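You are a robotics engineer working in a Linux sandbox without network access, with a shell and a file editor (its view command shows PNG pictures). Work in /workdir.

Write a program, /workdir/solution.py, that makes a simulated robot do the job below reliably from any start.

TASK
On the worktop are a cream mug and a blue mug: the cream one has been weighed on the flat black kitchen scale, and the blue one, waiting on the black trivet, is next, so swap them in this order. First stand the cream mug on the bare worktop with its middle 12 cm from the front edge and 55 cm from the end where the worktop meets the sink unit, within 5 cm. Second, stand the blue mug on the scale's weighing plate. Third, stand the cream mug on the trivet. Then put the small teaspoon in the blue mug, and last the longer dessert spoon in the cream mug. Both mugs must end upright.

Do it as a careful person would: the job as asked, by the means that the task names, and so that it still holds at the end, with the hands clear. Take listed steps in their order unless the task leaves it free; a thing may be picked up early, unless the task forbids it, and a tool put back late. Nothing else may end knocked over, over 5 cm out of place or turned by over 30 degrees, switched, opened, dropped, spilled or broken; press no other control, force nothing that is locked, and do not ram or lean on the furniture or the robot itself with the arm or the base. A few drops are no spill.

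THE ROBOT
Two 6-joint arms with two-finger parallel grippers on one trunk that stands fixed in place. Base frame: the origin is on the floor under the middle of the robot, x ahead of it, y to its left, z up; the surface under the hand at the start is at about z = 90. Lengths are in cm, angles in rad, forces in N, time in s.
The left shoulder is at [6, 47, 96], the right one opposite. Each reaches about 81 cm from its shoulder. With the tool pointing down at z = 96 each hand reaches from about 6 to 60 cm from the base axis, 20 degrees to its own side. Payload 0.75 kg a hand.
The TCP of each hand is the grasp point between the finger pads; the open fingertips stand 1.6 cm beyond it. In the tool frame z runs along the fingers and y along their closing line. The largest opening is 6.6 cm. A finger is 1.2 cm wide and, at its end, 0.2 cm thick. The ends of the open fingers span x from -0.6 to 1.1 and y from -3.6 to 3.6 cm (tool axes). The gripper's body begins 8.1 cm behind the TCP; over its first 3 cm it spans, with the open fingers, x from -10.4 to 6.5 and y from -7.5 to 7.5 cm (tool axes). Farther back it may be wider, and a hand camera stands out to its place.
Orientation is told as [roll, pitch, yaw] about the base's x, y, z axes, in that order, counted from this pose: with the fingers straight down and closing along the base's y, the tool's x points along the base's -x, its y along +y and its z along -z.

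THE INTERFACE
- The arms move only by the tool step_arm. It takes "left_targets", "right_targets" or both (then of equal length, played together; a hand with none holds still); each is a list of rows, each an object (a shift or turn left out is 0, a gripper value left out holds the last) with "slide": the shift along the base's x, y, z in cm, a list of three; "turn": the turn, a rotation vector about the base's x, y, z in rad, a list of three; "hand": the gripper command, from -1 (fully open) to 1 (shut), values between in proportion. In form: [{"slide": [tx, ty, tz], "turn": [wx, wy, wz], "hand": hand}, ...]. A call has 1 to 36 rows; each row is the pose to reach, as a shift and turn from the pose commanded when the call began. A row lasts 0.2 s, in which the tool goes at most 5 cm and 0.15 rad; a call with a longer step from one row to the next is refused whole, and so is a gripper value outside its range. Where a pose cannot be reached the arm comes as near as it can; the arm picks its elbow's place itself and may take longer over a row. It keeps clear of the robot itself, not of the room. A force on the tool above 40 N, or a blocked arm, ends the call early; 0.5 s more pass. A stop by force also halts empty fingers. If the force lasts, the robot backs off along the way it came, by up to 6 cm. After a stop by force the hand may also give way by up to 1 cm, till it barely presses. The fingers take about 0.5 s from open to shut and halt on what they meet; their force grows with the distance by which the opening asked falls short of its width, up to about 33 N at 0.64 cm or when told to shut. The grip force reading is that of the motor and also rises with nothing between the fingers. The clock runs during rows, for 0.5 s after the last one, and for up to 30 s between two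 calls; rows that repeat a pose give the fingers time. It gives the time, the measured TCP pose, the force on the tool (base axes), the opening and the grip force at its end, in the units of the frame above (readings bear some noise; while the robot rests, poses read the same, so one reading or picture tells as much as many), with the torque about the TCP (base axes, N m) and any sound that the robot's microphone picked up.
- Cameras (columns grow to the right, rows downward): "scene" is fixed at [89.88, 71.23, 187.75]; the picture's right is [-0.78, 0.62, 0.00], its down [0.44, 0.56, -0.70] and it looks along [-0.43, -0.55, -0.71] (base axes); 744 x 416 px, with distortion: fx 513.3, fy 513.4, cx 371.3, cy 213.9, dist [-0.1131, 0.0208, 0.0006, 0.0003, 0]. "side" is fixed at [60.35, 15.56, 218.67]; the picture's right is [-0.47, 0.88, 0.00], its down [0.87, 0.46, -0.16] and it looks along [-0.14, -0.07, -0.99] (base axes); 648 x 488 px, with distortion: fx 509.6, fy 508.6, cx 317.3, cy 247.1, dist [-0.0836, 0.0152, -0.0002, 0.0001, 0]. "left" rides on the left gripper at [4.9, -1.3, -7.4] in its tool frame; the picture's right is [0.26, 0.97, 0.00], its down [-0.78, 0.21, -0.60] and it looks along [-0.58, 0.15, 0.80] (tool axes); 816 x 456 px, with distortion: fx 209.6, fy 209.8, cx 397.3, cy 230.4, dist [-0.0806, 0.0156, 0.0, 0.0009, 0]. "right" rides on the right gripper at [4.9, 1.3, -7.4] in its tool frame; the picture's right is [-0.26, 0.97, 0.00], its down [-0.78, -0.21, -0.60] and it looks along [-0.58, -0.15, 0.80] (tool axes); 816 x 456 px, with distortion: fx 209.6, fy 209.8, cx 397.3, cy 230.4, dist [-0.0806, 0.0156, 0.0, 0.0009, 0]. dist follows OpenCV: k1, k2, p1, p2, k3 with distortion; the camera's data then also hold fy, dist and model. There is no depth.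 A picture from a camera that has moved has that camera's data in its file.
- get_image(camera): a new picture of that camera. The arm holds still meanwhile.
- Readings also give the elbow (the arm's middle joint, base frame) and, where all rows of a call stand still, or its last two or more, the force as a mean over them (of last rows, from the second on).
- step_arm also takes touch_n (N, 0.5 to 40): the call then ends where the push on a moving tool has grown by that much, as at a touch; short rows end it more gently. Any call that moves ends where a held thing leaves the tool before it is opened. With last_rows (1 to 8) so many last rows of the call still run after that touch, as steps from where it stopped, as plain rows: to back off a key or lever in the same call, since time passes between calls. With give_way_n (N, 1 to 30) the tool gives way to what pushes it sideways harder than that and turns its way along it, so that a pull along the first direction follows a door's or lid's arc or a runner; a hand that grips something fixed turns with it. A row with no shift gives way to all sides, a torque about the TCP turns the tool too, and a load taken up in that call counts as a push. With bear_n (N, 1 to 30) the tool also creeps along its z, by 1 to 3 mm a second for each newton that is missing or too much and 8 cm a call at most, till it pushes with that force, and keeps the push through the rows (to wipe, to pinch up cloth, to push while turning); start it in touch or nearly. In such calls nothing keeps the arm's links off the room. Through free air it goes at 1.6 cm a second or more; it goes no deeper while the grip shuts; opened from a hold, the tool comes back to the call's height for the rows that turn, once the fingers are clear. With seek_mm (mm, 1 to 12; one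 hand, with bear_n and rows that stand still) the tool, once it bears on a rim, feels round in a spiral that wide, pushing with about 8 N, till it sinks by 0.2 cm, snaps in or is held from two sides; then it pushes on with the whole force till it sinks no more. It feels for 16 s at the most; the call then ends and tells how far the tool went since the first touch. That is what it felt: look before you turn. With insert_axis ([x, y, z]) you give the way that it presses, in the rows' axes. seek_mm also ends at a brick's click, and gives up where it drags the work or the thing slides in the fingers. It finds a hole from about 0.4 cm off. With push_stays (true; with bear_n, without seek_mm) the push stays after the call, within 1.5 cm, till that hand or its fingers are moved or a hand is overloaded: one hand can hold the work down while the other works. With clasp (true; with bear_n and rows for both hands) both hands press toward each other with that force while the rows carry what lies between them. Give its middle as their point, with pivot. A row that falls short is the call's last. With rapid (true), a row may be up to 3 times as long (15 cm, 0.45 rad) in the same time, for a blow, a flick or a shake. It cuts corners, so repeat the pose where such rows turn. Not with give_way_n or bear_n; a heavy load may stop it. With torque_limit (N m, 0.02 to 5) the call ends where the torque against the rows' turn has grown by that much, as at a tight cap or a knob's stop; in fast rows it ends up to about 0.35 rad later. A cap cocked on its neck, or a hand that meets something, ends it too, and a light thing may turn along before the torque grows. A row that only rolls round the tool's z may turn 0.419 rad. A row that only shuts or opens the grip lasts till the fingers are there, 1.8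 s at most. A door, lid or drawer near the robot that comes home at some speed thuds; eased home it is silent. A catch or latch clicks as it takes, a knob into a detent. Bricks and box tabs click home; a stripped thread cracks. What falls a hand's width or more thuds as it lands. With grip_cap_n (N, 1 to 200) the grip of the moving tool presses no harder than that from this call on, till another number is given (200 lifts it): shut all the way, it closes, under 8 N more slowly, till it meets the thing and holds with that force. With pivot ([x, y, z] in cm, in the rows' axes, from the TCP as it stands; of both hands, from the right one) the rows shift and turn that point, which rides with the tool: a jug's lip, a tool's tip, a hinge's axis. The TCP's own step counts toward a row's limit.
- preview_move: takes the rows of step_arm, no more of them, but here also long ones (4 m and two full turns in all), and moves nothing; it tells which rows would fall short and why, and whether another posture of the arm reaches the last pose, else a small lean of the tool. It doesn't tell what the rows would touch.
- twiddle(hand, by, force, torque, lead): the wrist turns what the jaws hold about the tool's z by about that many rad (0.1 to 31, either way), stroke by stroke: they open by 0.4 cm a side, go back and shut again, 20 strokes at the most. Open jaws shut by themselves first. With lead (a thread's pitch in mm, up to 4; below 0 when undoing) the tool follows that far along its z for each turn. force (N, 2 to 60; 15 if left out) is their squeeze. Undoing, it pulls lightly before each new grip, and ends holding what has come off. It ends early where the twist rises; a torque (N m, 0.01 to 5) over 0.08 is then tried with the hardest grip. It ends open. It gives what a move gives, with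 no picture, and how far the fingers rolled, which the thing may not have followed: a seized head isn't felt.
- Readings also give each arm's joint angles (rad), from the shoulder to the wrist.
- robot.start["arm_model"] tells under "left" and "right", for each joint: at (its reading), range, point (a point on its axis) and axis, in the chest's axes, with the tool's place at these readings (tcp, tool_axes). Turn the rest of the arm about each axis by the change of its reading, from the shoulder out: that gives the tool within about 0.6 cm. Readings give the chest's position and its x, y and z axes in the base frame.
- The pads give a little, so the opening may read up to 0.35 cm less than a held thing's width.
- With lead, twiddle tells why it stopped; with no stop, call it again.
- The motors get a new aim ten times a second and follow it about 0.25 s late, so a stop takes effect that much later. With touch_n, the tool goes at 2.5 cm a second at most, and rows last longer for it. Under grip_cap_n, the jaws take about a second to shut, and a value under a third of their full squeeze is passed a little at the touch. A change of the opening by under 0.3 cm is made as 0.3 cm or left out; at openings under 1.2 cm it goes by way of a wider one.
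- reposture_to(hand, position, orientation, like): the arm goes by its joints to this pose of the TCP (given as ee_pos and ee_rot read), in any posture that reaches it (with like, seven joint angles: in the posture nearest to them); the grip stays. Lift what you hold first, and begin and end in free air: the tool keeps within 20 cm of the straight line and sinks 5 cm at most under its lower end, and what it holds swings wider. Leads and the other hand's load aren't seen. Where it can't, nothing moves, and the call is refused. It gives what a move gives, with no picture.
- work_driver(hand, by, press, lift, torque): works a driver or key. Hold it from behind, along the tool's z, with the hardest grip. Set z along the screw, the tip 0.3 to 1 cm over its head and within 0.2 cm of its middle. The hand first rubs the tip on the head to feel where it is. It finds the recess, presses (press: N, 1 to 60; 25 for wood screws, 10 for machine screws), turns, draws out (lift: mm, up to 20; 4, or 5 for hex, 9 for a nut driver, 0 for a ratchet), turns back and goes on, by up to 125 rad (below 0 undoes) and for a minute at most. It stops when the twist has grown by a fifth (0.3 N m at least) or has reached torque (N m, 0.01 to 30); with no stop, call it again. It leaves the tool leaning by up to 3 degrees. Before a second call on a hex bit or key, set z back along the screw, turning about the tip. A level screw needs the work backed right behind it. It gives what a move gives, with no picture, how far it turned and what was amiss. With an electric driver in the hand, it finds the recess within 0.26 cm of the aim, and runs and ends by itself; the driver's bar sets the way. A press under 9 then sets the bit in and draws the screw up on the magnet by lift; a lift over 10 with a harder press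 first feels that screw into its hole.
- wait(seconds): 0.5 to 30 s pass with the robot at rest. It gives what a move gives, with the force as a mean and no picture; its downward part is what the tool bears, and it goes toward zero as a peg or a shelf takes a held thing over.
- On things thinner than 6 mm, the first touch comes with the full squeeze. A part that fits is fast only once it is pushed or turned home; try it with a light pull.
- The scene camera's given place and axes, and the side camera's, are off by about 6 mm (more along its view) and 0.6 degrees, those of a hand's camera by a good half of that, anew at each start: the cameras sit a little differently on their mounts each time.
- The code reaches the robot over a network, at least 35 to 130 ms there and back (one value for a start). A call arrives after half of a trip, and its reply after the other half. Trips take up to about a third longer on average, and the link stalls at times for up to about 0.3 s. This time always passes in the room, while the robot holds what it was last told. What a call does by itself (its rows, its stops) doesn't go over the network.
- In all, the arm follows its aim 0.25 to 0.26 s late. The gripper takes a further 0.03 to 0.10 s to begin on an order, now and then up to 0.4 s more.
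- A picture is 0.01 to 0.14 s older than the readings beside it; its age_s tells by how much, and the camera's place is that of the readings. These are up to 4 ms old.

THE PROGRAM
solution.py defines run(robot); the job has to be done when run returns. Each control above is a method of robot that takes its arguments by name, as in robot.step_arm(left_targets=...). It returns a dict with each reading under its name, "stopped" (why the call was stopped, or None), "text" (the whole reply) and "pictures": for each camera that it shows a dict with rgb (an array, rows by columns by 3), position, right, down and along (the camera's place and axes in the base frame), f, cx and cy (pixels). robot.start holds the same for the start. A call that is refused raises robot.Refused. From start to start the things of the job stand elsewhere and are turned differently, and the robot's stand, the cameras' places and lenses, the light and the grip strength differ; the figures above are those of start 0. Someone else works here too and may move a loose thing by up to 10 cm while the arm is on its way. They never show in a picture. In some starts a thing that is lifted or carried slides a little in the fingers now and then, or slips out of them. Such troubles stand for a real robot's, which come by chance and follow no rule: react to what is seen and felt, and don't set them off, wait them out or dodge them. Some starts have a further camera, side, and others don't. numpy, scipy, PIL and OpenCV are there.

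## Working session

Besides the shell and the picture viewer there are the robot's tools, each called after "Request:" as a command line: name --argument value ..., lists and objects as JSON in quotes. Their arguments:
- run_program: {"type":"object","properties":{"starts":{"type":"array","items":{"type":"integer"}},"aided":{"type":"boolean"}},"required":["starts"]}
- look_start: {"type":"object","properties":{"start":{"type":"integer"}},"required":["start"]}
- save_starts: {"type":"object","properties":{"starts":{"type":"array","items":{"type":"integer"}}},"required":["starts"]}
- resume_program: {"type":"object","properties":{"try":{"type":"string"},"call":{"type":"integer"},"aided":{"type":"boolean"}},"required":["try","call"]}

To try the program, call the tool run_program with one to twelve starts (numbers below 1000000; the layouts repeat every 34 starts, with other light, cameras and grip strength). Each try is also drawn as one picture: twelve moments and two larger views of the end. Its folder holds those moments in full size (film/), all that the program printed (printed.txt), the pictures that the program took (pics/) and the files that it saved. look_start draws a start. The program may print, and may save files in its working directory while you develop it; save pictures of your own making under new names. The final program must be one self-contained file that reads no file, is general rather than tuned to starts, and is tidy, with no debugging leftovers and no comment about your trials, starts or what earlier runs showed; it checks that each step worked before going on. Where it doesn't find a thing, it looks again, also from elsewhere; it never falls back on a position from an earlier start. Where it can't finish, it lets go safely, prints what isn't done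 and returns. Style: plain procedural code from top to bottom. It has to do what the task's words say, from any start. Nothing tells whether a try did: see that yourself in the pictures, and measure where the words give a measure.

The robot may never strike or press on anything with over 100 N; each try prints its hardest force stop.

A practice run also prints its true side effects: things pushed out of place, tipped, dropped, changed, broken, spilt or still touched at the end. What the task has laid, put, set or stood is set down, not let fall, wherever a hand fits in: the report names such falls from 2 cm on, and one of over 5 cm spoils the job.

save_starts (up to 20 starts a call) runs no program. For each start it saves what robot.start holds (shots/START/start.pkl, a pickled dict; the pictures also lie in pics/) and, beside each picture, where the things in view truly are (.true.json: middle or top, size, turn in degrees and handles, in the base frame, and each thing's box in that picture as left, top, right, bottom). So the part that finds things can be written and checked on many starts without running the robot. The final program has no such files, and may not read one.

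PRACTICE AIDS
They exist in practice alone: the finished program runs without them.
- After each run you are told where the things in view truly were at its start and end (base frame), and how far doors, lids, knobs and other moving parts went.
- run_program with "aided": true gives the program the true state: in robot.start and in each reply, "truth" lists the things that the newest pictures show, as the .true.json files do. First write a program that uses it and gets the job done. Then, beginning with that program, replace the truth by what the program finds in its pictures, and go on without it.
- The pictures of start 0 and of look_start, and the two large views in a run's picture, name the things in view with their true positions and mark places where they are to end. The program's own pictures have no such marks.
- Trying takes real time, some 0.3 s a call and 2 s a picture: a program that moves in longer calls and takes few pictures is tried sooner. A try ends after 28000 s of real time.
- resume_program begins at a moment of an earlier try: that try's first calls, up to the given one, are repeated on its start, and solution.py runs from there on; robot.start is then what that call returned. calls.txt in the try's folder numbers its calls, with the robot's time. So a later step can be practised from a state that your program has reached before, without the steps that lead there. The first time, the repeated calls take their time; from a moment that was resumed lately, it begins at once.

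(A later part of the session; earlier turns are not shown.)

```bash
mkdir -p /workdir/dev; cd /workdir; cat > dev/base.py <<'E'
import numpy as np, cv2, pickle, time
from scipy.spatial.transform import Rotation as Rot
R0=np.diag([-1.0,1.0,-1.0])
LOG=[]
S={}
def note(r,tag=''):
    if 'left_ee_pos' in r: S['r']=r
    LOG.append((tag,r)); return r
def pose(h,r=None):
    r=r or S['r']
    return np.array(r[h+'_ee_pos']), Rot.from_euler('xyz',r[h+'_ee_rot']).as_matrix()@R0
def shoulder(h): return np.array([6,47 if h=='left' else -47,96.])
def orient(heading,tilt,roll=0):
    return Rot.from_euler('z',heading).as_matrix()@Rot.from_euler('y',-tilt).as_matrix()@Rot.from_euler('z',roll).as_matrix()@R0
def head(h,p):
    d=np.array(p)-shoulder(h); return np.arctan2(d[1],d[0])
def go(robot,h,p,R=None,grip=None,v=3.0,w=0.12,hold=1,tag='',**kw):
    p0,Rc=pose(h)
    d=np.array(p,float)-p0
    rv=Rot.from_matrix(R@Rc.T).as_rotvec() if R is not None else np.zeros(3)
    n=int(max(1,np.ceil(np.linalg.norm(d)/v),np.ceil(np.linalg.norm(rv)/w)))
    n=min(n,36-hold)
    rows=[]
    for i in list(range(1,n+1))+[n]*hold:
        row={'slide':(d*i/n).tolist(),'turn':(rv*i/n).tolist()}
        if grip is not None: row['hand']=grip
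        rows.append(row)
    r=note(robot.step_arm(**{h+'_targets':rows},**kw),tag)
    show(h,tag,p,R)
    return r
def show(h,tag,p=None,R=None):
    r=S['r']; p1,R1=pose(h)
    print(tag,'t',r['clock'],'pos',p1,'err',None if p is None else (p1-p).round(2),'rot err',None if R is None else np.degrees(Rot.from_matrix(R1@R.T).as_rotvec()).round(1),'F',r[h+'_ft_force'],'w',r[h+'_width'],r[h+'_grasp_force'],'q',r[h+'_joint angles'],r['stopped'],list(r.get('pictures',{})))
def grip(robot,h,g,n=1,tag='grip',**kw):
    r=note(robot.step_arm(**{h+'_targets':[{'hand':g}]*n},**kw),tag); show(h,tag); return r
def snap(robot,c,tag=''):
    return note(robot.get_image(camera=c),tag+':'+c)
def thing(name,r=None):
    r=r or LOG[0][1]
    return [t for t in r['truth'] if t['name']==name]
def dump():
    pickle.dump(LOG,open('log.pkl','wb'))
E
cat > dev/e1.py <<'E'
def run(robot):
    note(robot.start,'start')
    print([k for k in dir(robot) if not k.startswith('_')])
    print(robot.start['truth'])
    t=thing('teaspoon')[0]; c=np.array(t['centre']); 
    h='left'
    t0=time.time()
    yaw=np.radians(t['yaw'])
    p=np.array([*t['handles'][0][:2],108.])
    r=go(robot,h,p,orient(yaw+np.pi,0),tag='hover')
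    print(time.time()-t0, r.keys()); print(r['text'])
    r=snap(robot,h); print(r.keys(), r['text'])
    for z in (102,96):
        p[2]=z; go(robot,h,p,orient(yaw+np.pi,0),tag='hover'); snap(robot,h)
    snap(robot,'side'); snap(robot,'scene')
    p[2]=112; go(robot,h,p,orient(yaw+np.pi,0),tag='hover')
    m=np.array(thing('kitchen scale pan')[0]['top'])
    a=head(h,m); u=np.array([np.cos(a),np.sin(a),0])
    for back,z,tilt in ((15,112,0),(8,108,20),(4,106,45),(4,106,70),(2,112,90)):
        p=m-back*u; p[2]=z
        go(robot,h,p,orient(a,np.radians(tilt)),tag='mug'); snap(robot,h)
    print(robot.preview_move(left_targets=[{'slide':[30,0,0]}]))
    snap(robot,'side'); snap(robot,'scene')
    h='right'
    p=np.array([30,-5,110.]); 
    go(robot,h,p,orient(head(h,p),np.radians(30)),tag='look'); snap(robot,h)
    dump()
E
cat dev/base.py dev/e1.py > solution.py
```

```text
(no output)
```

Request:
run_program --starts '[0]' --aided true

```text
start 0: the program ran to its end; ended at 20 s after 24 calls; force stops 0; side effects: none; picture: runs/004_start0/film.png
truly, at the start (base frame, cm): mug middle [49.8, 9.3, 96.5], turned -90.0 degrees; clear worktop end top [55.0, 24.0, 90.0], turned -90.0 degrees; mug middle [50.0, -8.7, 96.5], turned -90.0 degrees; kitchen scale pan top [49.8, 11.1, 91.8], turned -90.0 degrees; trivet top [50.0, -6.9, 91.8], turned -90.0 degrees; teaspoon middle [28.8, 25.0, 90.7], turned 156.0 degrees; spoon middle [29.9, -18.7, 90.9], turned 174.0 degrees; new carbon filter middle [63.0, -55.0, 90.3], its own corners [[45.1, -29.0, 90.4], [45.2, -81.2, 90.4], [80.9, -81.2, 90.4], [81.0, -28.9, 90.4]], 100% lying open; top drawer unit drawer middle [45.7, -57.7, 77.8], slid to 0.0 (shut 0.0, open 47.5); new grease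 filter middle [63.0, -55.0, 90.1], its own corners [[45.1, -29.0, 90.1], [45.2, -81.2, 90.1], [80.9, -81.2, 90.1], [80.9, -28.9, 90.1]], 100% lying open
truly, at the end (base frame, cm): mug middle [49.8, 9.3, 96.5], turned -90.0 degrees; clear worktop end top [55.0, 24.0, 90.0], turned -90.0 degrees; mug middle [50.0, -8.7, 96.5], turned -90.0 degrees; kitchen scale pan top [49.8, 11.1, 91.8], turned -90.0 degrees; trivet top [50.0, -6.9, 91.8], turned -90.0 degrees; teaspoon middle [28.8, 25.0, 90.7], turned 156.0 degrees; spoon middle [29.9, -18.7, 90.9], turned 174.0 degrees; kitchen scale middle [48.0, 11.1, 90.9], turned -90.0 degrees; kitchen scale tare button middle [39.4, 5.6, 91.9], slid to -0.0 (shut 0.0, open 0.2); trivet middle [50.0, -6.9, 90.9], turned -90.0 degrees
truly, parts that move: top drawer unit drawer slides from 0 (shut) to 475 (open) mm: 0 at the start, 0 to 0 on the way, 0 at the end; kitchen scale tare button slides from 0 (shut) to 2 (open) mm: -0 at the start, -0 to -0 on the way, -0 at the end
om here)', 'left hand would fall short': 'row 1 (row 1: the arm is stretched; short by 2.5 cm and 0.0 rad; no clear posture reaches the last pose from here)', 'truth': [{'name': 'mug', 'centre': [49.8, 9.3, 96.5], 'size': [11.6, 7.8, 9.5], 'yaw': -90.0, 'tilt': 0, 'foot_top_z': [91.8, 101.3], 'handles': [[49.8, 3.9, 97.3]]}, {'name': 'clear worktop end', 'top': [55.0, 24.0, 90.0], 'size': [66.0, 60.0], 'yaw': -90.0}, {'name': 'mug', 'centre': [50.0, -8.7, 96.5], 'size': [11.6, 7.8, 9.5], 'yaw': -90.0, 'tilt': 0, 'foot_top_z': [91.8, 101.3], 'handles': [[50.0, -14.1, 97.3]]}, {'name': 'kitchen scale pan', 'top': [49.8, 11.1, 91.8], 'size': [14.6, 14.0], 'yaw': -90.0}, {'name': 'trivet', 'top': [50.0, -6.9, 91.8], 'size': [12.2, 12.2], 'yaw': -90.0},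 {'name': 'teaspoon', 'centre': [28.8, 25.0, 90.7], 'size': [14.0, 2.9, 1.4], 'yaw': 156.0, 'tilt': 0, 'foot_top_z': [90.0, 91.4], 'handles': [[30.6, 24.2, 90.7]]}, {'name': 'spoon', 'centre': [29.9, -18.7, 90.9], 'size': [18.9, 3.9, 1.8], 'yaw': 174.0, 'tilt': 0, 'foot_top_z': [90.0, 91.8], 'handles': [[32.5, -18.9, 90.8]]}, {'name': 'kitchen scale', 'centre': [48.0, 11.1, 90.9], 'size': [17.0, 22.0, 1.8], 'yaw': -90.0, 'tilt': 0, 'foot_top_z': [90.0, 91.8]}, {'name': 'kitchen scale tare button', 'centre': [39.4, 5.6, 91.9], 'handles': [[39.4, 5.6, 92.1]], 'moves': 'slides', 'axis': [0.0, 0.0, -1.0], 'now': -0.0, 'shut_open': [0.0, 0.2]}, {'name': 'trivet', 'centre': [50.0, -6.9, 90.9], 'size': [18.0, 18.0, 1.8], 'yaw': -90.0, 'tilt': 0, 'foot_top_z': [90.0, 91.8]}, {'name': 'new carbon filter', 'centre': [63.0, -55.0, 90.3], 'corners': [[80.9, -81.2, 90.4], [81.0, -28.9, 90.4], [45.1, -29.0, 90.4], [45.2, -81.2, 90.4]], 'top_z': 90.5, 'own_corners': [[45.1, -29.0, 90.4], [45.2, -81.2, 90.4], [80.9, -81.2, 90.4], [81.0, -28.9, 90.4]], 'lies_open': 1.0}, {'name': 'top drawer unit drawer', 'centre': [45.7, -57.7, 77.8], 'handles': [[21.0, -57.7, 79.6]], 'moves': 'slides', 'axis': [-1.0, 0.0, 0.0], 'now': 0.0, 'shut_open': [0.0, 47.5]}, {'name': 'new grease filter', 'centre': [63.0, -55.0, 90.1], 'corners': [[80.9, -81.2, 90.1], [80.9, -28.9, 90.1], [45.1, -29.0, 90.1], [45.2, -81.2, 90.1]], 'top_z': 90.2, 'own_corners': [[45.1, -29.0, 90.1], [45.2, -81.2, 90.1], [80.9, -81.2, 90.1], [80.9, -28.9, 90.1]], 'lies_open': 1.0}], 'pictures': {}}
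look t 19.5 pos [ 29.87  -5.17 109.46] err [-0.13 -0.17 -0.54] rot err [-0.7  0.4 -0.4] F [-7.3, -13.9, -6.7] w 6.6 0.1 q [1.054, 0.084, 0.0, 1.438, -0.005, 1.11, 0.01] None []
```

```bash
cd /workdir/runs/004_start0; ls . pics film; cut -c1-900 printed.txt; cat calls.txt | cut -c1-200 | head -12
```

```text
.:
calls.txt
film
film.png
log.pkl
pics
printed.txt
solution.py

film:
00_0s.png
01_0s.png
02_5s.png
03_5s.png
04_6s.png
05_6s.png
06_12s.png
07_12s.png
08_16s.png
09_16s.png
10_20s.png
11_20s.png

pics:
000_left.json
000_left.png
000_right.json
000_right.png
000_scene.json
000_scene.png
000_side.json
000_side.png
002_left.json
002_left.png
004_left.json
004_left.png
007_left.json
007_left.png
008_side.json
008_side.png
009_scene.json
009_scene.png
012_left.json
012_left.png
014_left.json
014_left.png
017_left.json
017_left.png
019_left.json
019_left.png
021_left.json
021_left.png
023_side.json
023_side.png
024_scene.json
024_scene.png
026_right.json
026_right.png
['Refused', 'start']
[{'name': 'mug', 'centre': [49.8, 9.3, 96.5], 'size': [11.6, 7.8, 9.5], 'yaw': -90.0, 'tilt': 0, 'foot_top_z': [91.8, 101.3], 'handles': [[49.8, 3.9, 97.3]]}, {'name': 'clear worktop end', 'top': [55.0, 24.0, 90.0], 'size': [66.0, 60.0], 'yaw': -90.0}, {'name': 'mug', 'centre': [50.0, -8.7, 96.5], 'size': [11.6, 7.8, 9.5], 'yaw': -90.0, 'tilt': 0, 'foot_top_z': [91.8, 101.3], 'handles': [[50.0, -14.1, 97.3]]}, {'name': 'kitchen scale pan', 'top': [49.8, 11.1, 91.8], 'size': [14.6, 14.0], 'yaw': -90.0}, {'name': 'trivet', 'top': [50.0, -6.9, 91.8], 'size': [12.2, 12.2], 'yaw': -90.0}, {'name': 'teaspoon', 'centre': [28.8, 25.0, 90.7], 'size': [14.0, 2.9, 1.4], 'yaw': 156.0, 'tilt': 0, 'foot_top_z': [90.0, 91.4], 'handles': [[30.6, 24.2, 90.7]]}, {'name': 'spoon', 'centre': [29.9, -18.7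, 90.9], 'size': [18.9, 3.9, 1.8], 'yaw': 174.0, 'tilt': 0, 'foot_top_z': [90.0, 91.8], 'handles': [[32.5
hover t 2.6 pos [ 30.49  24.49 107.82] err [-0.11  0.29 -0.18] rot err [0.3 0.3 0.2] F [-8.1, 9.2, -5.5] w 6.6 0.0 q [0.742, -0.084, 0.0, 1.607, 0.002, 1.627, 0.326] None []
2.4093949794769287 dict_keys(['stopped', 'text', 'clock', 'left_ee_pos', 'left_ee_rot', 'left_ft_force', 'left_torque', 'left_width', 'left_grasp_force', 'left_joint angles', 'left_elbow', 'right_ee_pos', 'right_ee_rot', 'right_ft_force', 'right_torque', 'right_width', 'right_grasp_force', 'right_joint angles', 'right_elbow', "left joints allow a turn about the tool's z of", 'chest position', 'chest axes', 'truth', 'pictures'])
clock: 2.6
left_ee_pos: [30.49, 24.49, 107.82]
left_ee_rot: [0.002, 0.007, -0.415]
left_ft_force: [-8.1, 9.2, -5.5]
left_torque: [0.2, 0.29, -0.05]
left_width: 6.6
left_grasp_force: 0.0
left_joint angles: [0.742, -0.084, 0.0, 1.607, 0.002, 1.627, 0.326]
left_elbow: [8.49, 44.71, 126.41]
right_ee_pos: [30.06, -46.98, 115.76]
right_ee_rot: [0.002, 0.009, -0.002]
right_ft_force: [-2.0, -0.1, 0.1]
right_torque: [-0.09, 0.07, -0.02]
right_width: 6.6
right_grasp_force: 0.0
right_joint angles: [0.0, -0.335, 0.0, 1.585, 0.002, 1.901, 0.002]
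right_elbow: [1.79, -47.0, 126.29]
left joints allow a turn about the tool's z of: [3.316, -2.618]
chest position: [0.0, -0.0, 96.0]
chest axes: [[1.0, 0.0, 0.0], [0.0, 1.0, 0.0], [0.0, 0.0, 1.0]]
dict_keys(['stopped', 'text', 'taken', 'truth', 'pictures']) taken
hover t 3.9 pos [ 30.49  24.07 102.47] err [-0.11 -0.13  0.47] rot err [-0.5 -0.4 -0.1] F [1.3, 0.0, 6.1] w 6.6 0.1 q [0.752, -0.079, 0.0, 1.782, 0.002, 1.428, 0.33] None []
hover t 5.4 pos [30.68 24.08 96.03] err [ 0.08 -0.12  0.03] rot err [ 0.  -0.5 -0.1] F [0.8, -1.2, 6.7] w 6.6 0.0 q [0.752, -0.019, 0.0, 1.934, -0.005, 1.223, 0.332] None []
hover t 7.6 pos [ 30.75  24.14 110.96] err [ 0.15 -0.06 -1.04] rot err [0.9 0.8 0.1] F [-4.1, 3.2, -8.8] w 6.6 0.2 q [0.747, -0.049, 0.0, 1.463, -0.002, 1.751, 0.328] None []
mug t 9.0 pos [ 37.97  20.5  112.39] err [-0.23 -0.11  0.39] rot err [-0.7  0.1  0. ] F [-13.5, 10.2, -12.1] w 6.6 0.0 q [0.688, 0.23, 0.0, 1.051, 0.01, 1.854, 0.003] None []
mug t 10.5 pos [ 43.9   15.98 107.  ] err [ 0.29 -0.19 -1.  ] rot err [ 0.9  1.2 -0.1] F [10.8, -11.0, 6.7] w 6.6 0.0 q [0.686, 0.232, 0.0, 1.269, 0.002, 1.318, -0.003] None []
mug t 12.2 pos [ 46.77  13.77 105.42] err [ 0.06  0.13 -0.58] rot err [0.3 0.2 0.1] F [12.5, -9.3, 1.6] w 6.6 0.1 q [0.684, 0.105, 0.0, 1.653, 0.0, 0.604, -0.002] None []
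mug t 13.9 pos [ 46.74  13.61 106.14] err [ 0.03 -0.03  0.14] rot err [-0.1 -0.1 -0.2] F [11.7, -10.2, 0.6] w 6.6 0.1 q [0.684, 0.028, 0.0, 1.986, -0.082, -0.094, 0.079] None []
mug t 15.4 pos [ 47.95  12.81 113.11] err [-0.3   0.44  1.11] rot err [-0.6 -0.7  0.4] F [-10.0, 7.7, 0.4] w 6.6 0.1 q [0.684, 0.038, 0.0, 1.979, 0.005, -0.461, -0.005] None []
{'stopped': None, 'text': 'left hand would fall short: row 1 (row 1: the arm is stretched; short by 2.5 cm and 0.0 rad; no clear posture reaches the last pose from here)', 'left hand would fall short': 'row 1 (row 1: the arm is stretched; short by 2.5 cm and 0.0 rad; no clear posture reaches the last pose from here)', 'truth': [{'name': 'mug', 'centre': [49.8, 9.3, 96.5], 'size': [11.6, 7.8, 9.5], 'yaw': -90.0, 'tilt': 0, 'foot_top_z': [91.8, 101.3], 'handles': [[49.8, 3.9, 97.3]]}, {'name': 'clear worktop end', 'top': [55.0, 24.0, 90.0], 'size': [66.0, 60.0], 'yaw': -90.0}, {'name': 'mug', 'centre': [50.0, -8.7, 96.5], 'size': [11.6, 7.8, 9.5], 'yaw': -90.0, 'tilt': 0, 'foot_top_z': [91.8, 101.3], 'handles': [[50.0, -14.1, 97.3]]}, {'name': 'kitchen scale pan', 'top': [49.8, 11.1, 91.8], 'size': [14.6, 14.0], 'yaw': -90.0}, {'name': 'trivet', 'top': [50.0, -6.9, 91.8], 'size': [12.2, 12
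look t 19.5 pos [ 29.87  -5.17 109.46] err [-0.13 -0.17 -0.54] rot err [-0.7  0.4 -0.4] F [-7.3, -13.9, -6.7] w 6.6 0.1 q [1.054, 0.084, 0.0, 1.438, -0.005, 1.11, 0.01] None []
1 2.6 s step_arm
2 2.7 s get_image
3 3.9 s step_arm
4 4.0 s get_image
5 5.4 s step_arm
6 5.4 s get_image
7 5.5 s get_image
8 5.6 s get_image
9 7.6 s step_arm
10 9.0 s step_arm
11 9.1 s get_image
12 10.5 s step_arm
```

```bash
cd /workdir; cat > dev/sheet.py <<'E'
import sys
from PIL import Image, ImageDraw
out=sys.argv[1]; cols=int(sys.argv[2]); sc=float(sys.argv[3]); fs=sys.argv[4:]
ims=[Image.open(f).convert('RGB') for f in fs]
ims=[i.resize((int(i.width*sc),int(i.height*sc)),Image.LANCZOS) for i in ims]
w=max(i.width for i in ims); h=max(i.height for i in ims)
W=Image.new('RGB',(w*cols,h*((len(ims)+cols-1)//cols)))
for k,(i,f) in enumerate(zip(ims,fs)):
    ImageDraw.Draw(i).text((4,4),f.split('/')[-1],fill=(255,0,0))
    W.paste(i,((k%cols)*w,(k//cols)*h))
W.save(out)
E
R=runs/004_start0/pics; python3 dev/sheet.py v/a.png 2 1 $R/00[247]_left.png $R/01?_left.png $R/021_left.png
```

```text
(no output)
```

View /workdir/v/a.png

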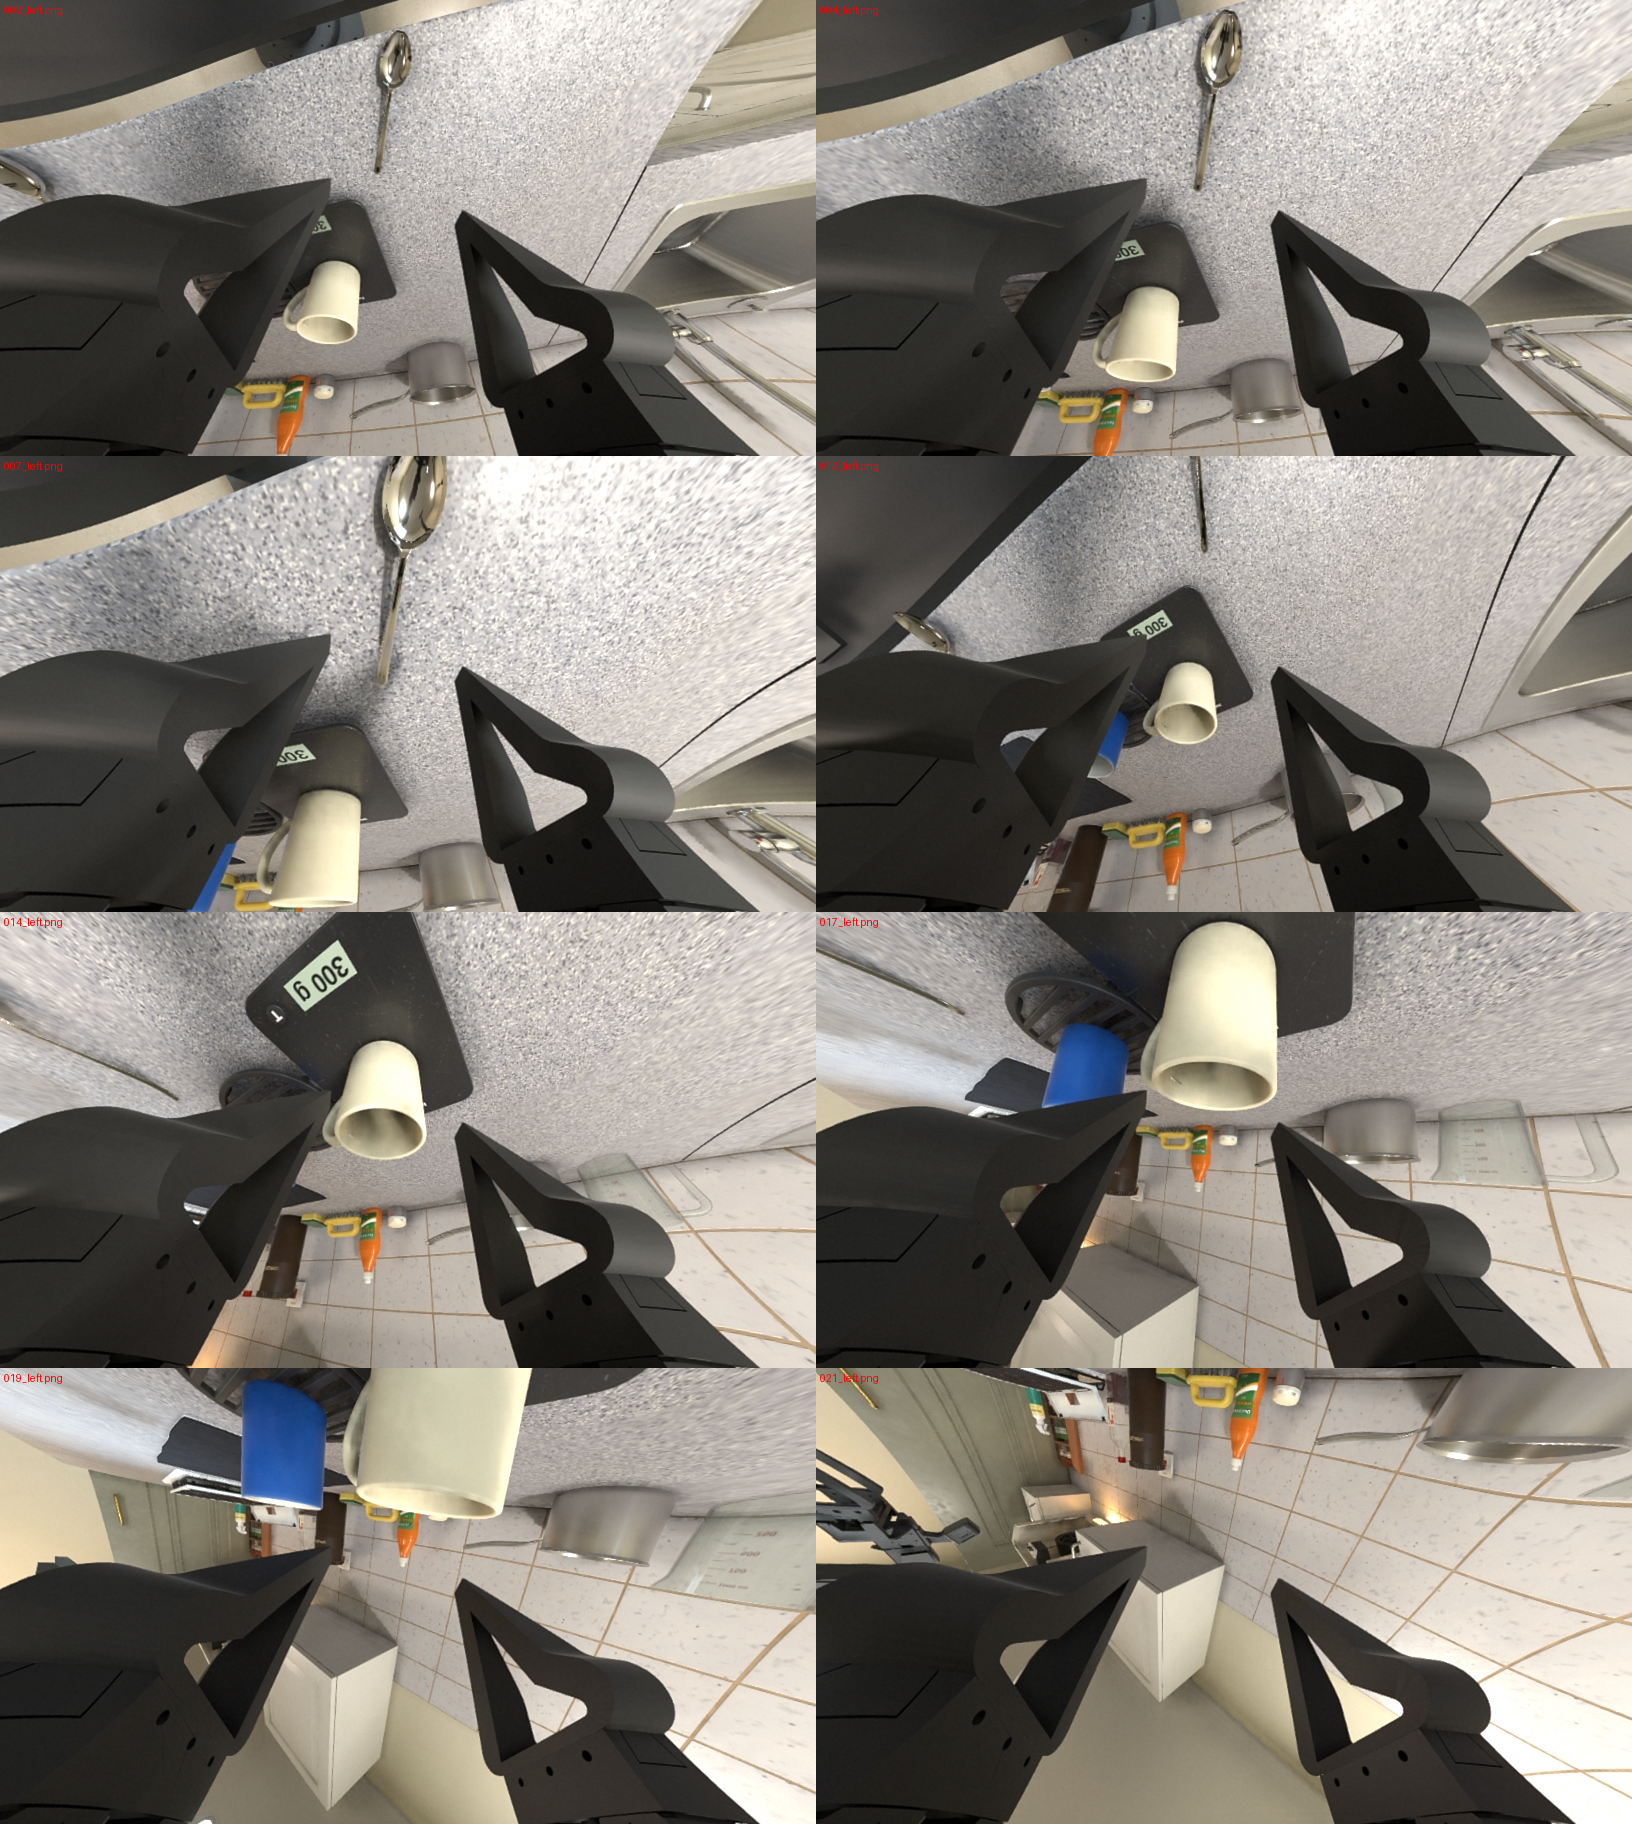

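View /workdir/runs/004_start0/film.png

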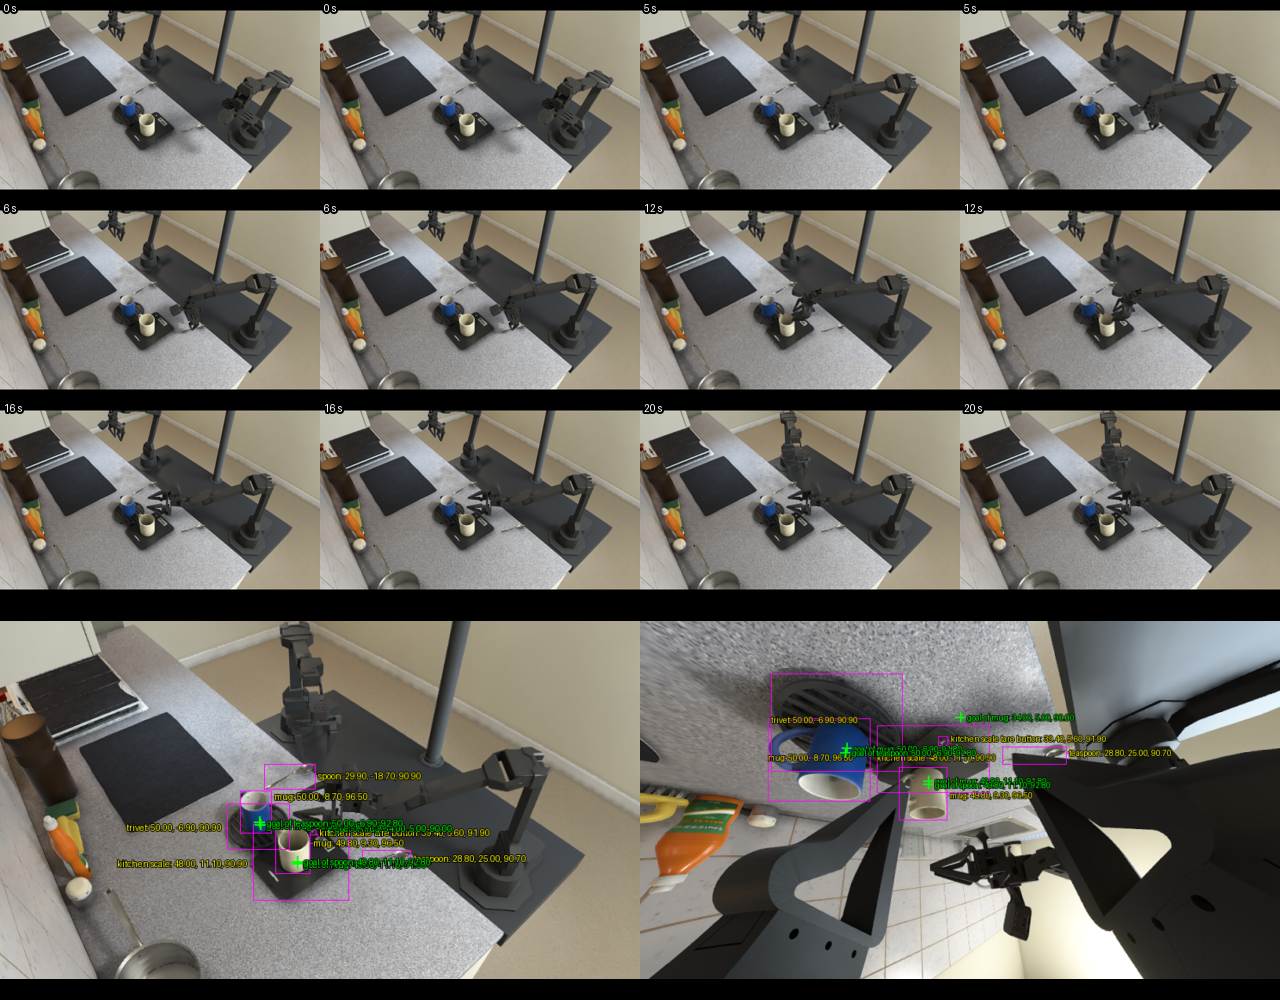

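```bash
cd /workdir; cat > dev/geo.py <<'E'
import numpy as np, cv2, pickle, json, glob
from scipy.spatial.transform import Rotation as Rot
def axes(c): return np.array([c['right'],c['down'],c['along']],float)
def project(c,P):
    q=(np.asarray(P,float)-c['position'])@axes(c).T
    z=np.maximum(q[...,2],1e-3); x=q[...,0]/z; y=q[...,1]/z
    k1,k2,p1,p2,k3=c['dist']; r2=x*x+y*y
    g=1+r2*(k1+r2*(k2+r2*k3))
    u=c['f']*(x*g+2*p1*x*y+p2*(r2+2*x*x))+c['cx']; v=c['fy']*(y*g+p1*(r2+2*y*y)+2*p2*x*y)+c['cy']
    return np.stack([u,v],-1)
def ortho(c,x0,x1,y0,y1,res,z=90,img=None):
    X,Y=np.meshgrid(np.arange(x0,x1,res),np.arange(y0,y1,res),indexing='ij')
    uv=project(c,np.stack([X,Y,np.full_like(X,z)],-1)).astype(np.float32)
    return cv2.remap(c['rgb'] if img is None else img,uv[...,0],uv[...,1],cv2.INTER_LINEAR)
def start(s): return pickle.load(open(f'/workdir/shots/{s}/start.pkl','rb'))
def truth(s):
    T={}
    for f in glob.glob(f'/workdir/shots/{s}/pics/*.true.json'):
        for t in json.load(open(f))['things']:
            T[(t['name'],tuple(t.get('centre',t.get('top'))))]=t
    return list(T.values())
def save(n,im): cv2.imwrite('/workdir/v/'+n,np.ascontiguousarray(im[...,::-1]) if im.ndim==3 else im)
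E
python3 - <<'E'
import sys; sys.path.insert(0,'dev')
from geo import *
L=pickle.load(open('runs/004_start0/log.pkl','rb'))
pics=[(t,c,p) for t,r in L for c,p in r.get('pictures',{}).items()]
for i,(t,c,p) in enumerate(pics): print(i,t,c)
ims=[ortho(pics[i][2],18,68,0,50,0.1) for i in (0,3,2,4,5,9)]
save('a.png',np.vstack([np.hstack(ims[:3]),np.hstack(ims[3:])]))
# correlation of speckle
def hp(c,box,res=0.15):
    g=cv2.cvtColor(c['rgb'],cv2.COLOR_RGB2GRAY).astype(np.float32)
    o=ortho(c,*box,res/3,img=g); o=cv2.resize(o,None,fx=1/3,fy=1/3,interpolation=cv2.INTER_AREA)
    return cv2.GaussianBlur(o,(0,0),0.9)-cv2.GaussianBlur(o,(0,0),3)
for a,b in ((0,3),(2,3),(4,3),(4,0),(4,2),(5,3),(9,3)):
  out=[]
  for (x,y) in ((26,32),(34,32),(26,12),(32,40)):
    A=hp(pics[a][2],(x,x+6,y,y+6)); B=hp(pics[b][2],(x-4.5,x+10.5,y-4.5,y+10.5))
    m=cv2.matchTemplate(B,A,cv2.TM_CCOEFF_NORMED); _,v,_,l=cv2.minMaxLoc(m)
    out.append(f"{v:.2f}/{v/m.std():.1f} ({l[1]*.15-4.5:.1f},{l[0]*.15-4.5:.1f})")
  print(a,b,out)
E
```

```text
0 start scene
1 start right
2 start left
3 start side
4 :left left
5 :left left
6 :left left
7 :side side
8 :scene scene
9 :left left
10 :left left
11 :left left
12 :left left
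13 :left left
14 :side side
15 :scene scene
16 :right right
0 3 ['0.90/10.4 (-0.2,1.8)', '0.90/10.1 (-0.2,1.8)', '0.86/10.2 (-0.3,1.8)', '0.78/10.5 (-0.2,1.8)']
2 3 ['0.64/9.0 (-1.2,3.0)', '0.67/8.8 (-1.2,2.5)', '0.53/7.7 (-2.2,4.2)', '0.63/9.1 (-0.8,2.4)']
4 3 ['0.67/9.1 (1.3,2.4)', '0.58/7.7 (1.8,2.0)', '0.58/7.8 (0.0,2.4)', '0.46/7.2 (2.2,2.5)']
4 0 ['0.70/9.3 (1.5,0.5)', '0.56/7.5 (2.0,0.1)', '0.60/7.9 (0.1,0.5)', '0.43/6.8 (2.4,0.8)']
4 2 ['0.72/9.6 (2.5,-0.5)', '0.35/5.5 (3.0,-0.5)', '0.75/9.1 (2.4,-2.0)', '0.61/9.1 (3.0,0.3)']
5 3 ['0.61/8.5 (1.2,2.1)', '0.49/6.9 (1.8,1.8)', '0.49/7.2 (-0.3,2.1)', '0.34/5.5 (2.4,2.4)']
9 3 ['0.20/3.1 (2.4,3.3)', '0.65/9.0 (1.5,2.5)', '0.68/8.9 (0.5,2.8)', '0.22/3.4 (3.0,0.9)']
```

View /workdir/v/a.png

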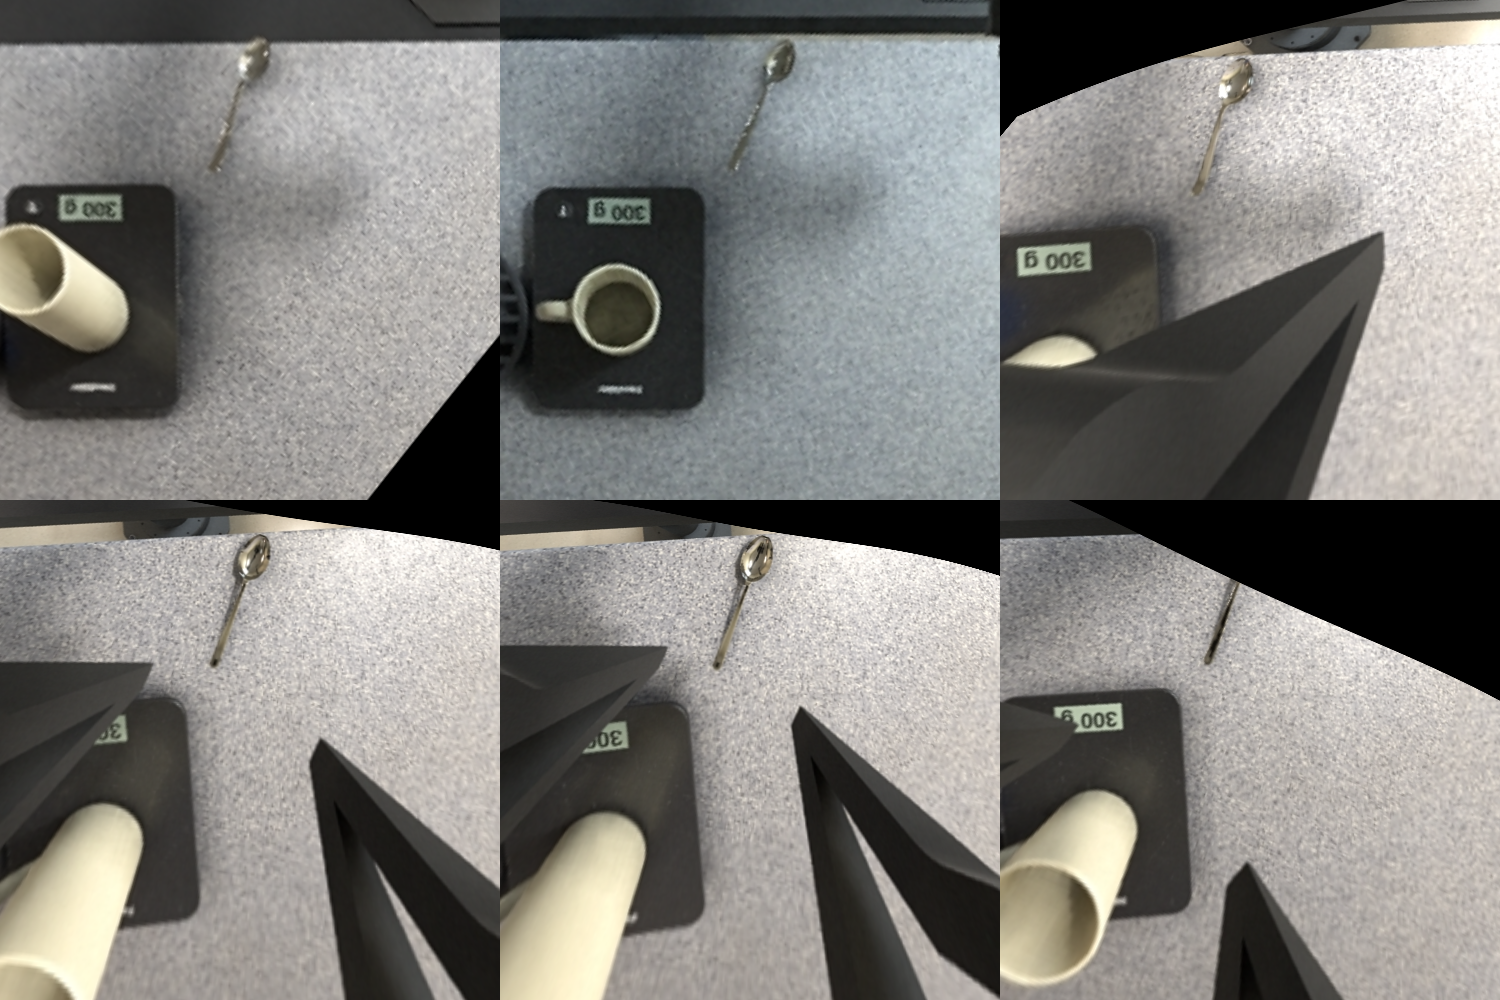

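```bash
cd /workdir; cat > dev/reg.py <<'E'
from geo import *
from scipy.optimize import least_squares
TOP=90.0; RES=0.2
AREA=(16,92,-66,72)
def camera(p):
    c=dict(p); c['R']=axes(p); u,_,vt=np.linalg.svd(c['R']); c['R']=u@vt; c['position']=np.array(p['position'],float); return c
def project(c,P,valid=False):
    q=(np.asarray(P,float)-c['position'])@c['R'].T
    z=np.maximum(q[...,2],1e-3); x=q[...,0]/z; y=q[...,1]/z
    k1,k2,p1,p2,k3=c['dist']; r2=np.minimum(x*x+y*y,9.0)
    g=1+r2*(k1+r2*(k2+r2*k3))
    u=c['f']*(x*g+2*p1*x*y+p2*(r2+2*x*x))+c['cx']; v=c['fy']*(y*g+p1*(r2+2*y*y)+2*p2*x*y)+c['cy']
    return np.stack([u,v],-1)
def ortho(c,img,box,res,z=TOP):
    X,Y=np.meshgrid(np.arange(box[0],box[1]-1e-6,res)+res/2,np.arange(box[2],box[3]-1e-6,res)+res/2,indexing='ij')
    uv=project(c,np.stack([X,Y,np.full_like(X,z)],-1)).astype(np.float32)
    h,w=img.shape[:2]
    ok=(uv[...,0]>1)&(uv[...,0]<w-2)&(uv[...,1]>1)&(uv[...,1]<h-2)
    return cv2.remap(img,uv[...,0],uv[...,1],cv2.INTER_LINEAR,borderMode=cv2.BORDER_REPLICATE),ok
def blur(a,s): return cv2.GaussianBlur(a,(0,0),s)
def speckle(c,box):
    g=cv2.cvtColor(c['rgb'],cv2.COLOR_RGB2GRAY).astype(np.float32)
    o,ok=ortho(c,g,box,RES/2)
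    o=cv2.resize(o,None,fx=.5,fy=.5,interpolation=cv2.INTER_AREA); ok=ok[::2,::2]
    b=blur(o,0.6)-blur(o,2.0)
    b=b/np.sqrt(blur(b*b,3)+0.7)
    return b*ok, ok
def on_plane(pos,rays,z=TOP):
    return pos[:2]+rays[:,:2]*((z-pos[2])/np.minimum(rays[:,2:],-1e-3))
def matches(c,M,search,reach,step=3.0,size=5.0):
    px,py=c['position'][:2]
    if c['position'][2]>150: box=AREA
    else: box=(max(AREA[0],round(px-reach)),min(AREA[1],round(px+reach)),max(AREA[2],round(py-reach)),min(AREA[3],round(py+reach)))
    if box[1]-box[0]<size or box[3]-box[2]<size: return np.zeros((0,2)),np.zeros((0,2)),np.zeros(0)
    b,ok=speckle(c,box); n=int(size/RES); s=int(search/RES); k=int(step/RES)
    i0=int(round((box[0]-AREA[0])/RES)); j0=int(round((box[2]-AREA[2])/RES))
    Mp=np.pad(M,s); A=[];B=[];Q=[]
    for i in range(0,b.shape[0]-n,k):
        for j in range(0,b.shape[1]-n,k):
            t=b[i:i+n,j:j+n]
            if not ok[i:i+n,j:j+n].all() or t.std()<0.6: continue
            m=cv2.matchTemplate(Mp[i0+i:i0+i+n+2*s,j0+j:j0+j+n+2*s],t,cv2.TM_CCORR)/(n*n*t.std())
            _,v,_,(x,y)=cv2.minMaxLoc(m)
            if v<0.36 or not(0<x<2*s and 0<y<2*s): continue
            hx=2*v-m[y,x-1]-m[y,x+1]; hy=2*v-m[y-1,x]-m[y+1,x]
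            hxy=(m[y+1,x-1]+m[y-1,x+1]-m[y+1,x+1]-m[y-1,x-1])/4
            H=np.array([[hy,hxy],[hxy,hx]])
            if np.linalg.eigvalsh(H)[0]<0.06*v: continue
            d=np.linalg.solve(H,[(m[y+1,x]-m[y-1,x])/2,(m[y,x+1]-m[y,x-1])/2])
            a=np.array([box[0]+(i+n/2)*RES,box[2]+(j+n/2)*RES])
            A.append(a); B.append(a+(np.array([y,x])-s+d)*RES); Q.append(v)
    return np.array(A).reshape(-1,2),np.array(B).reshape(-1,2),np.array(Q)
def moved(c,x):
    d=dict(c); d['R']=c['R']@Rot.from_rotvec(x[:3]).as_matrix().T; d['position']=c['position']+x[3:]; return d
def register(c,M,searches=(6,1.6,0.8),reach=40,sig=(0.08,1.5),verbose=False):
    rng=np.random.default_rng(0); x=np.zeros(6); W=1/np.repeat(sig,3); n=0
    for search in searches:
        cur=moved(c,x); A,B,Q=matches(cur,M,search,reach)
        if len(A)<6: return None
        rays=np.c_[A,np.full(len(A),TOP)]-cur['position']; 
        wt=1/(0.6+0.25*(np.linalg.norm(rays,axis=1)/rays[:,2])**2)[:,None]
        rays=Rot.from_rotvec(-x[:3]).apply(rays)
        f=lambda x:(on_plane(c['position']+x[3:],Rot.from_rotvec(x[:3]).apply(rays))-B)*wt
        e=f(x); J=np.stack([(f(x+1e-4*v)-e)/1e-4 for v in np.eye(6)],-1)
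        pick=rng.choice(len(A),(400,3),p=Q**4/(Q**4).sum())
        Jp=J[pick].reshape(-1,6,6)/0.1; ep=e[pick].reshape(-1,6,1)/0.1
        dx=-np.linalg.solve(Jp.transpose(0,2,1)@Jp+np.diag(W**2),Jp.transpose(0,2,1)@ep+(W**2*x)[:,None])[...,0]
        tol=0.15+0.05*search
        err=np.linalg.norm(e[None]+np.einsum('nij,kj->kni',J,dx),axis=2)
        k=np.argmax(np.maximum(1-(err/tol)**2,0)@Q); good=err[k]<tol; x=x+dx[k]
        for _ in range(2):
            x=least_squares(lambda x:np.r_[f(x)[good].ravel()/0.05,x*W],x,loss='soft_l1').x
            good=np.linalg.norm(f(x),axis=1)<tol
        n=good.sum()
        if verbose: print('  ',search,len(A),n,np.sqrt((f(x)[good]**2).mean()).round(3),np.degrees(x[:3]).round(2),x[3:].round(2))
        if n<5: return None
    out=moved(c,x); out['n']=n; out['x']=x; out['rms']=np.sqrt((f(x)[good]**2).mean())
    return out
E
python3 - <<'E'
import sys,time; sys.path.insert(0,'dev')
from reg import *
for s in range(0,40,3):
    st=start(s); C={k:camera(p) for k,p in st['pictures'].items()}
    M,ok=speckle(C['scene'],AREA)
    for k in ('side','left','right'):
        t0=time.time(); r=register(C[k],M,sig=(0.08,1.5) if k!='side' else (0.02,1.5))
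        if r is None: print(s,k,None); continue
        ex=''
        if k!='side':
            tcp=np.array(st[k+'_ee_pos']); ex=(r['position']+Rot.from_rotvec(r['x'][:3]).apply(tcp-C[k]['position'])-tcp).round(2)
        print(s,k,r['n'],round(r['rms'],3),np.degrees(r['x'][:3]).round(1),r['x'][3:].round(2),ex,round(time.time()-t0,2))
E
```

```text
0 side 536 0.034 [-0.3  0.1  0.5] [ 0.61 -0.9   0.03]  0.89
0 left 132 0.021 [ 3.4  0.  -2.5] [-0.52 -0.89  0.18] [-0.46 -0.66  0.26] 0.25
0 right 102 0.036 [-1.2 -1.4  3. ] [ 0.42 -1.59 -0.13] [ 0.66 -1.47  0.01] 0.21
3 side 492 0.066 [ 0.8  0.8 -0.6] [ 2.27 -0.02 -1.13]  0.88
3 left 75 0.022 [ 1.8 -0.8  4.7] [-0.29  0.82  0.21] [-0.32  1.45  0.33] 0.2
3 right 122 0.046 [-0.1  0.8  5.2] [ 0.11  0.59 -0.07] [ 0.11  1.02 -0.14] 0.25
6 side 563 0.046 [-0.3  0.1 -0.5] [-0.61  0.59  1.04]  0.87
6 left 78 0.027 [ 1.7 -0.3  0.1] [-2.04  0.92  1.87] [-2.    1.13  1.93] 0.23
6 right 132 0.05 [-3.6 -1.8 -1.6] [-1.62  0.46 -0.03] [-1.43 -0.13  0.23] 0.28
9 side 267 0.062 [-0.8 -0.2 -1.1] [0.98 3.2  0.04]  0.86
9 left 136 0.068 [ 3.6 -0.7  2.1] [1.   2.74 0.87] [1.03 3.37 1.03] 0.27
9 right 135 0.063 [3.8 2.3 2.5] [-0.42  1.42  0.97] [-0.67  2.11  0.72] 0.27
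12 side 535 0.047 [-0.   0.   0.5] [-1.28  0.24 -1.01]  0.89
12 left 94 0.036 [ 1.3 -1.4  1.2] [-1.08  0.09 -0.49] [-0.93  0.35 -0.34] 0.2
12 right 109 0.036 [-0.6 -1.8  2.7] [-0.58  1.   -0.05] [-0.3   1.16  0.12] 0.28
15 side 229 0.077 [ 1.5 -0.8  0.9] [-0.24 -0.49  2.15]  0.8
15 left 102 0.064 [ 0.7  3.2 -3.8] [2.03 1.7  0.4 ] [1.69 1.49 0.16] 0.27
15 right 68 0.034 [ 2.4  1.3 -1.6] [2.22 0.2  0.07] [ 2.03  0.37 -0.08] 0.18
18 side 225 0.074 [-0.4  0.9 -0.6] [ 2.3   2.27 -2.34]  0.86
18 left 136 0.06 [-3.2  0.6 -1.6] [ 1.52  2.35 -1.07] [ 1.47  1.8  -1.18] 0.22
18 right 30 0.053 [1.3 0.6 3.5] [ 2.12  4.66 -0.75] [ 2.12  5.12 -0.82] 0.2
21 side 572 0.035 [-0.1 -0.1 -0. ] [-0.26  0.46  0.7 ]  0.85
21 left 96 0.041 [-0.9  3.8  1.3] [1.01 0.4  0.36] [0.48 0.39 0.04] 0.25
21 right 146 0.034 [-0.9  1.2 -1.7] [ 0.98 -0.48 -0.  ] [ 0.78 -0.74 -0.07] 0.28
24 side 488 0.039 [ 0.2 -0.7  0.5] [-0.87  0.71 -0.67]  0.84
24 left 89 0.029 [-0.7 -2.8  1.7] [ 0.55  1.18 -0.75] [ 0.88  1.23 -0.52] 0.21
24 right 130 0.04 [-2.8 -3.9 -3.9] [ 0.69  2.5  -0.65] [ 1.06  1.82 -0.23] 0.29
27 side 543 0.046 [ 0.3 -0.5  0.1] [-0.54 -0.39 -1.17]  1.05
27 left 137 0.028 [ 1.9  0.5 -0.7] [ 0.64 -0.17 -0.39] [ 0.59  0.01 -0.38] 0.25
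27 right 87 0.063 [-0.2  3.9  0.6] [ 1.51 -0.83  1.01] [ 1.01 -0.82  0.7 ] 0.28
30 side 549 0.055 [-0.3  0.4  0.1] [0.14 0.74 0.47]  0.91
30 left 100 0.024 [-0.8 -1.2  0.7] [-1.33 -0.03  0.84] [-1.18 -0.08  0.93] 0.25
30 right 140 0.042 [-1.   0.3 -1.9] [-0.47 -0.31  0.14] [-0.56 -0.59  0.15] 0.29
33 side 596 0.041 [ 0.1 -0.   0.5] [0.33 0.24 0.99]  0.85
33 left 87 0.019 [ 2.6 -2.1  2.9] [ 0.4   0.16 -0.06] [0.6  0.74 0.2 ] 0.2
33 right 139 0.037 [0.7 2.1 2.9] [ 0.66 -1.42  0.86] [ 0.45 -1.08  0.68] 0.3
36 side 420 0.071 [ 0.5 -0.6 -0.1] [-0.42 -1.39  1.3 ]  0.92
36 left 60 0.022 [1.1 1.8 0.4] [0.7  0.4  0.16] [0.46 0.58 0.05] 0.22
36 right 124 0.047 [-3.2 -0.9  4.6] [ 1.19 -0.08  0.48] [ 1.41 -0.08  0.63] 0.3
39 side 462 0.066 [-1.2 -0.4 -0.7] [-0.34  1.51 -2.71]  0.76
39 left 122 0.054 [-2.7 -0.6 -0.8] [ 1.07 -2.36 -0.93] [ 1.16 -2.79 -0.93] 0.23
39 right 59 0.029 [ 1.9  0.1 -1.8] [ 0.7  -0.11  0.66] [ 0.65 -0.02  0.6 ] 0.21
```

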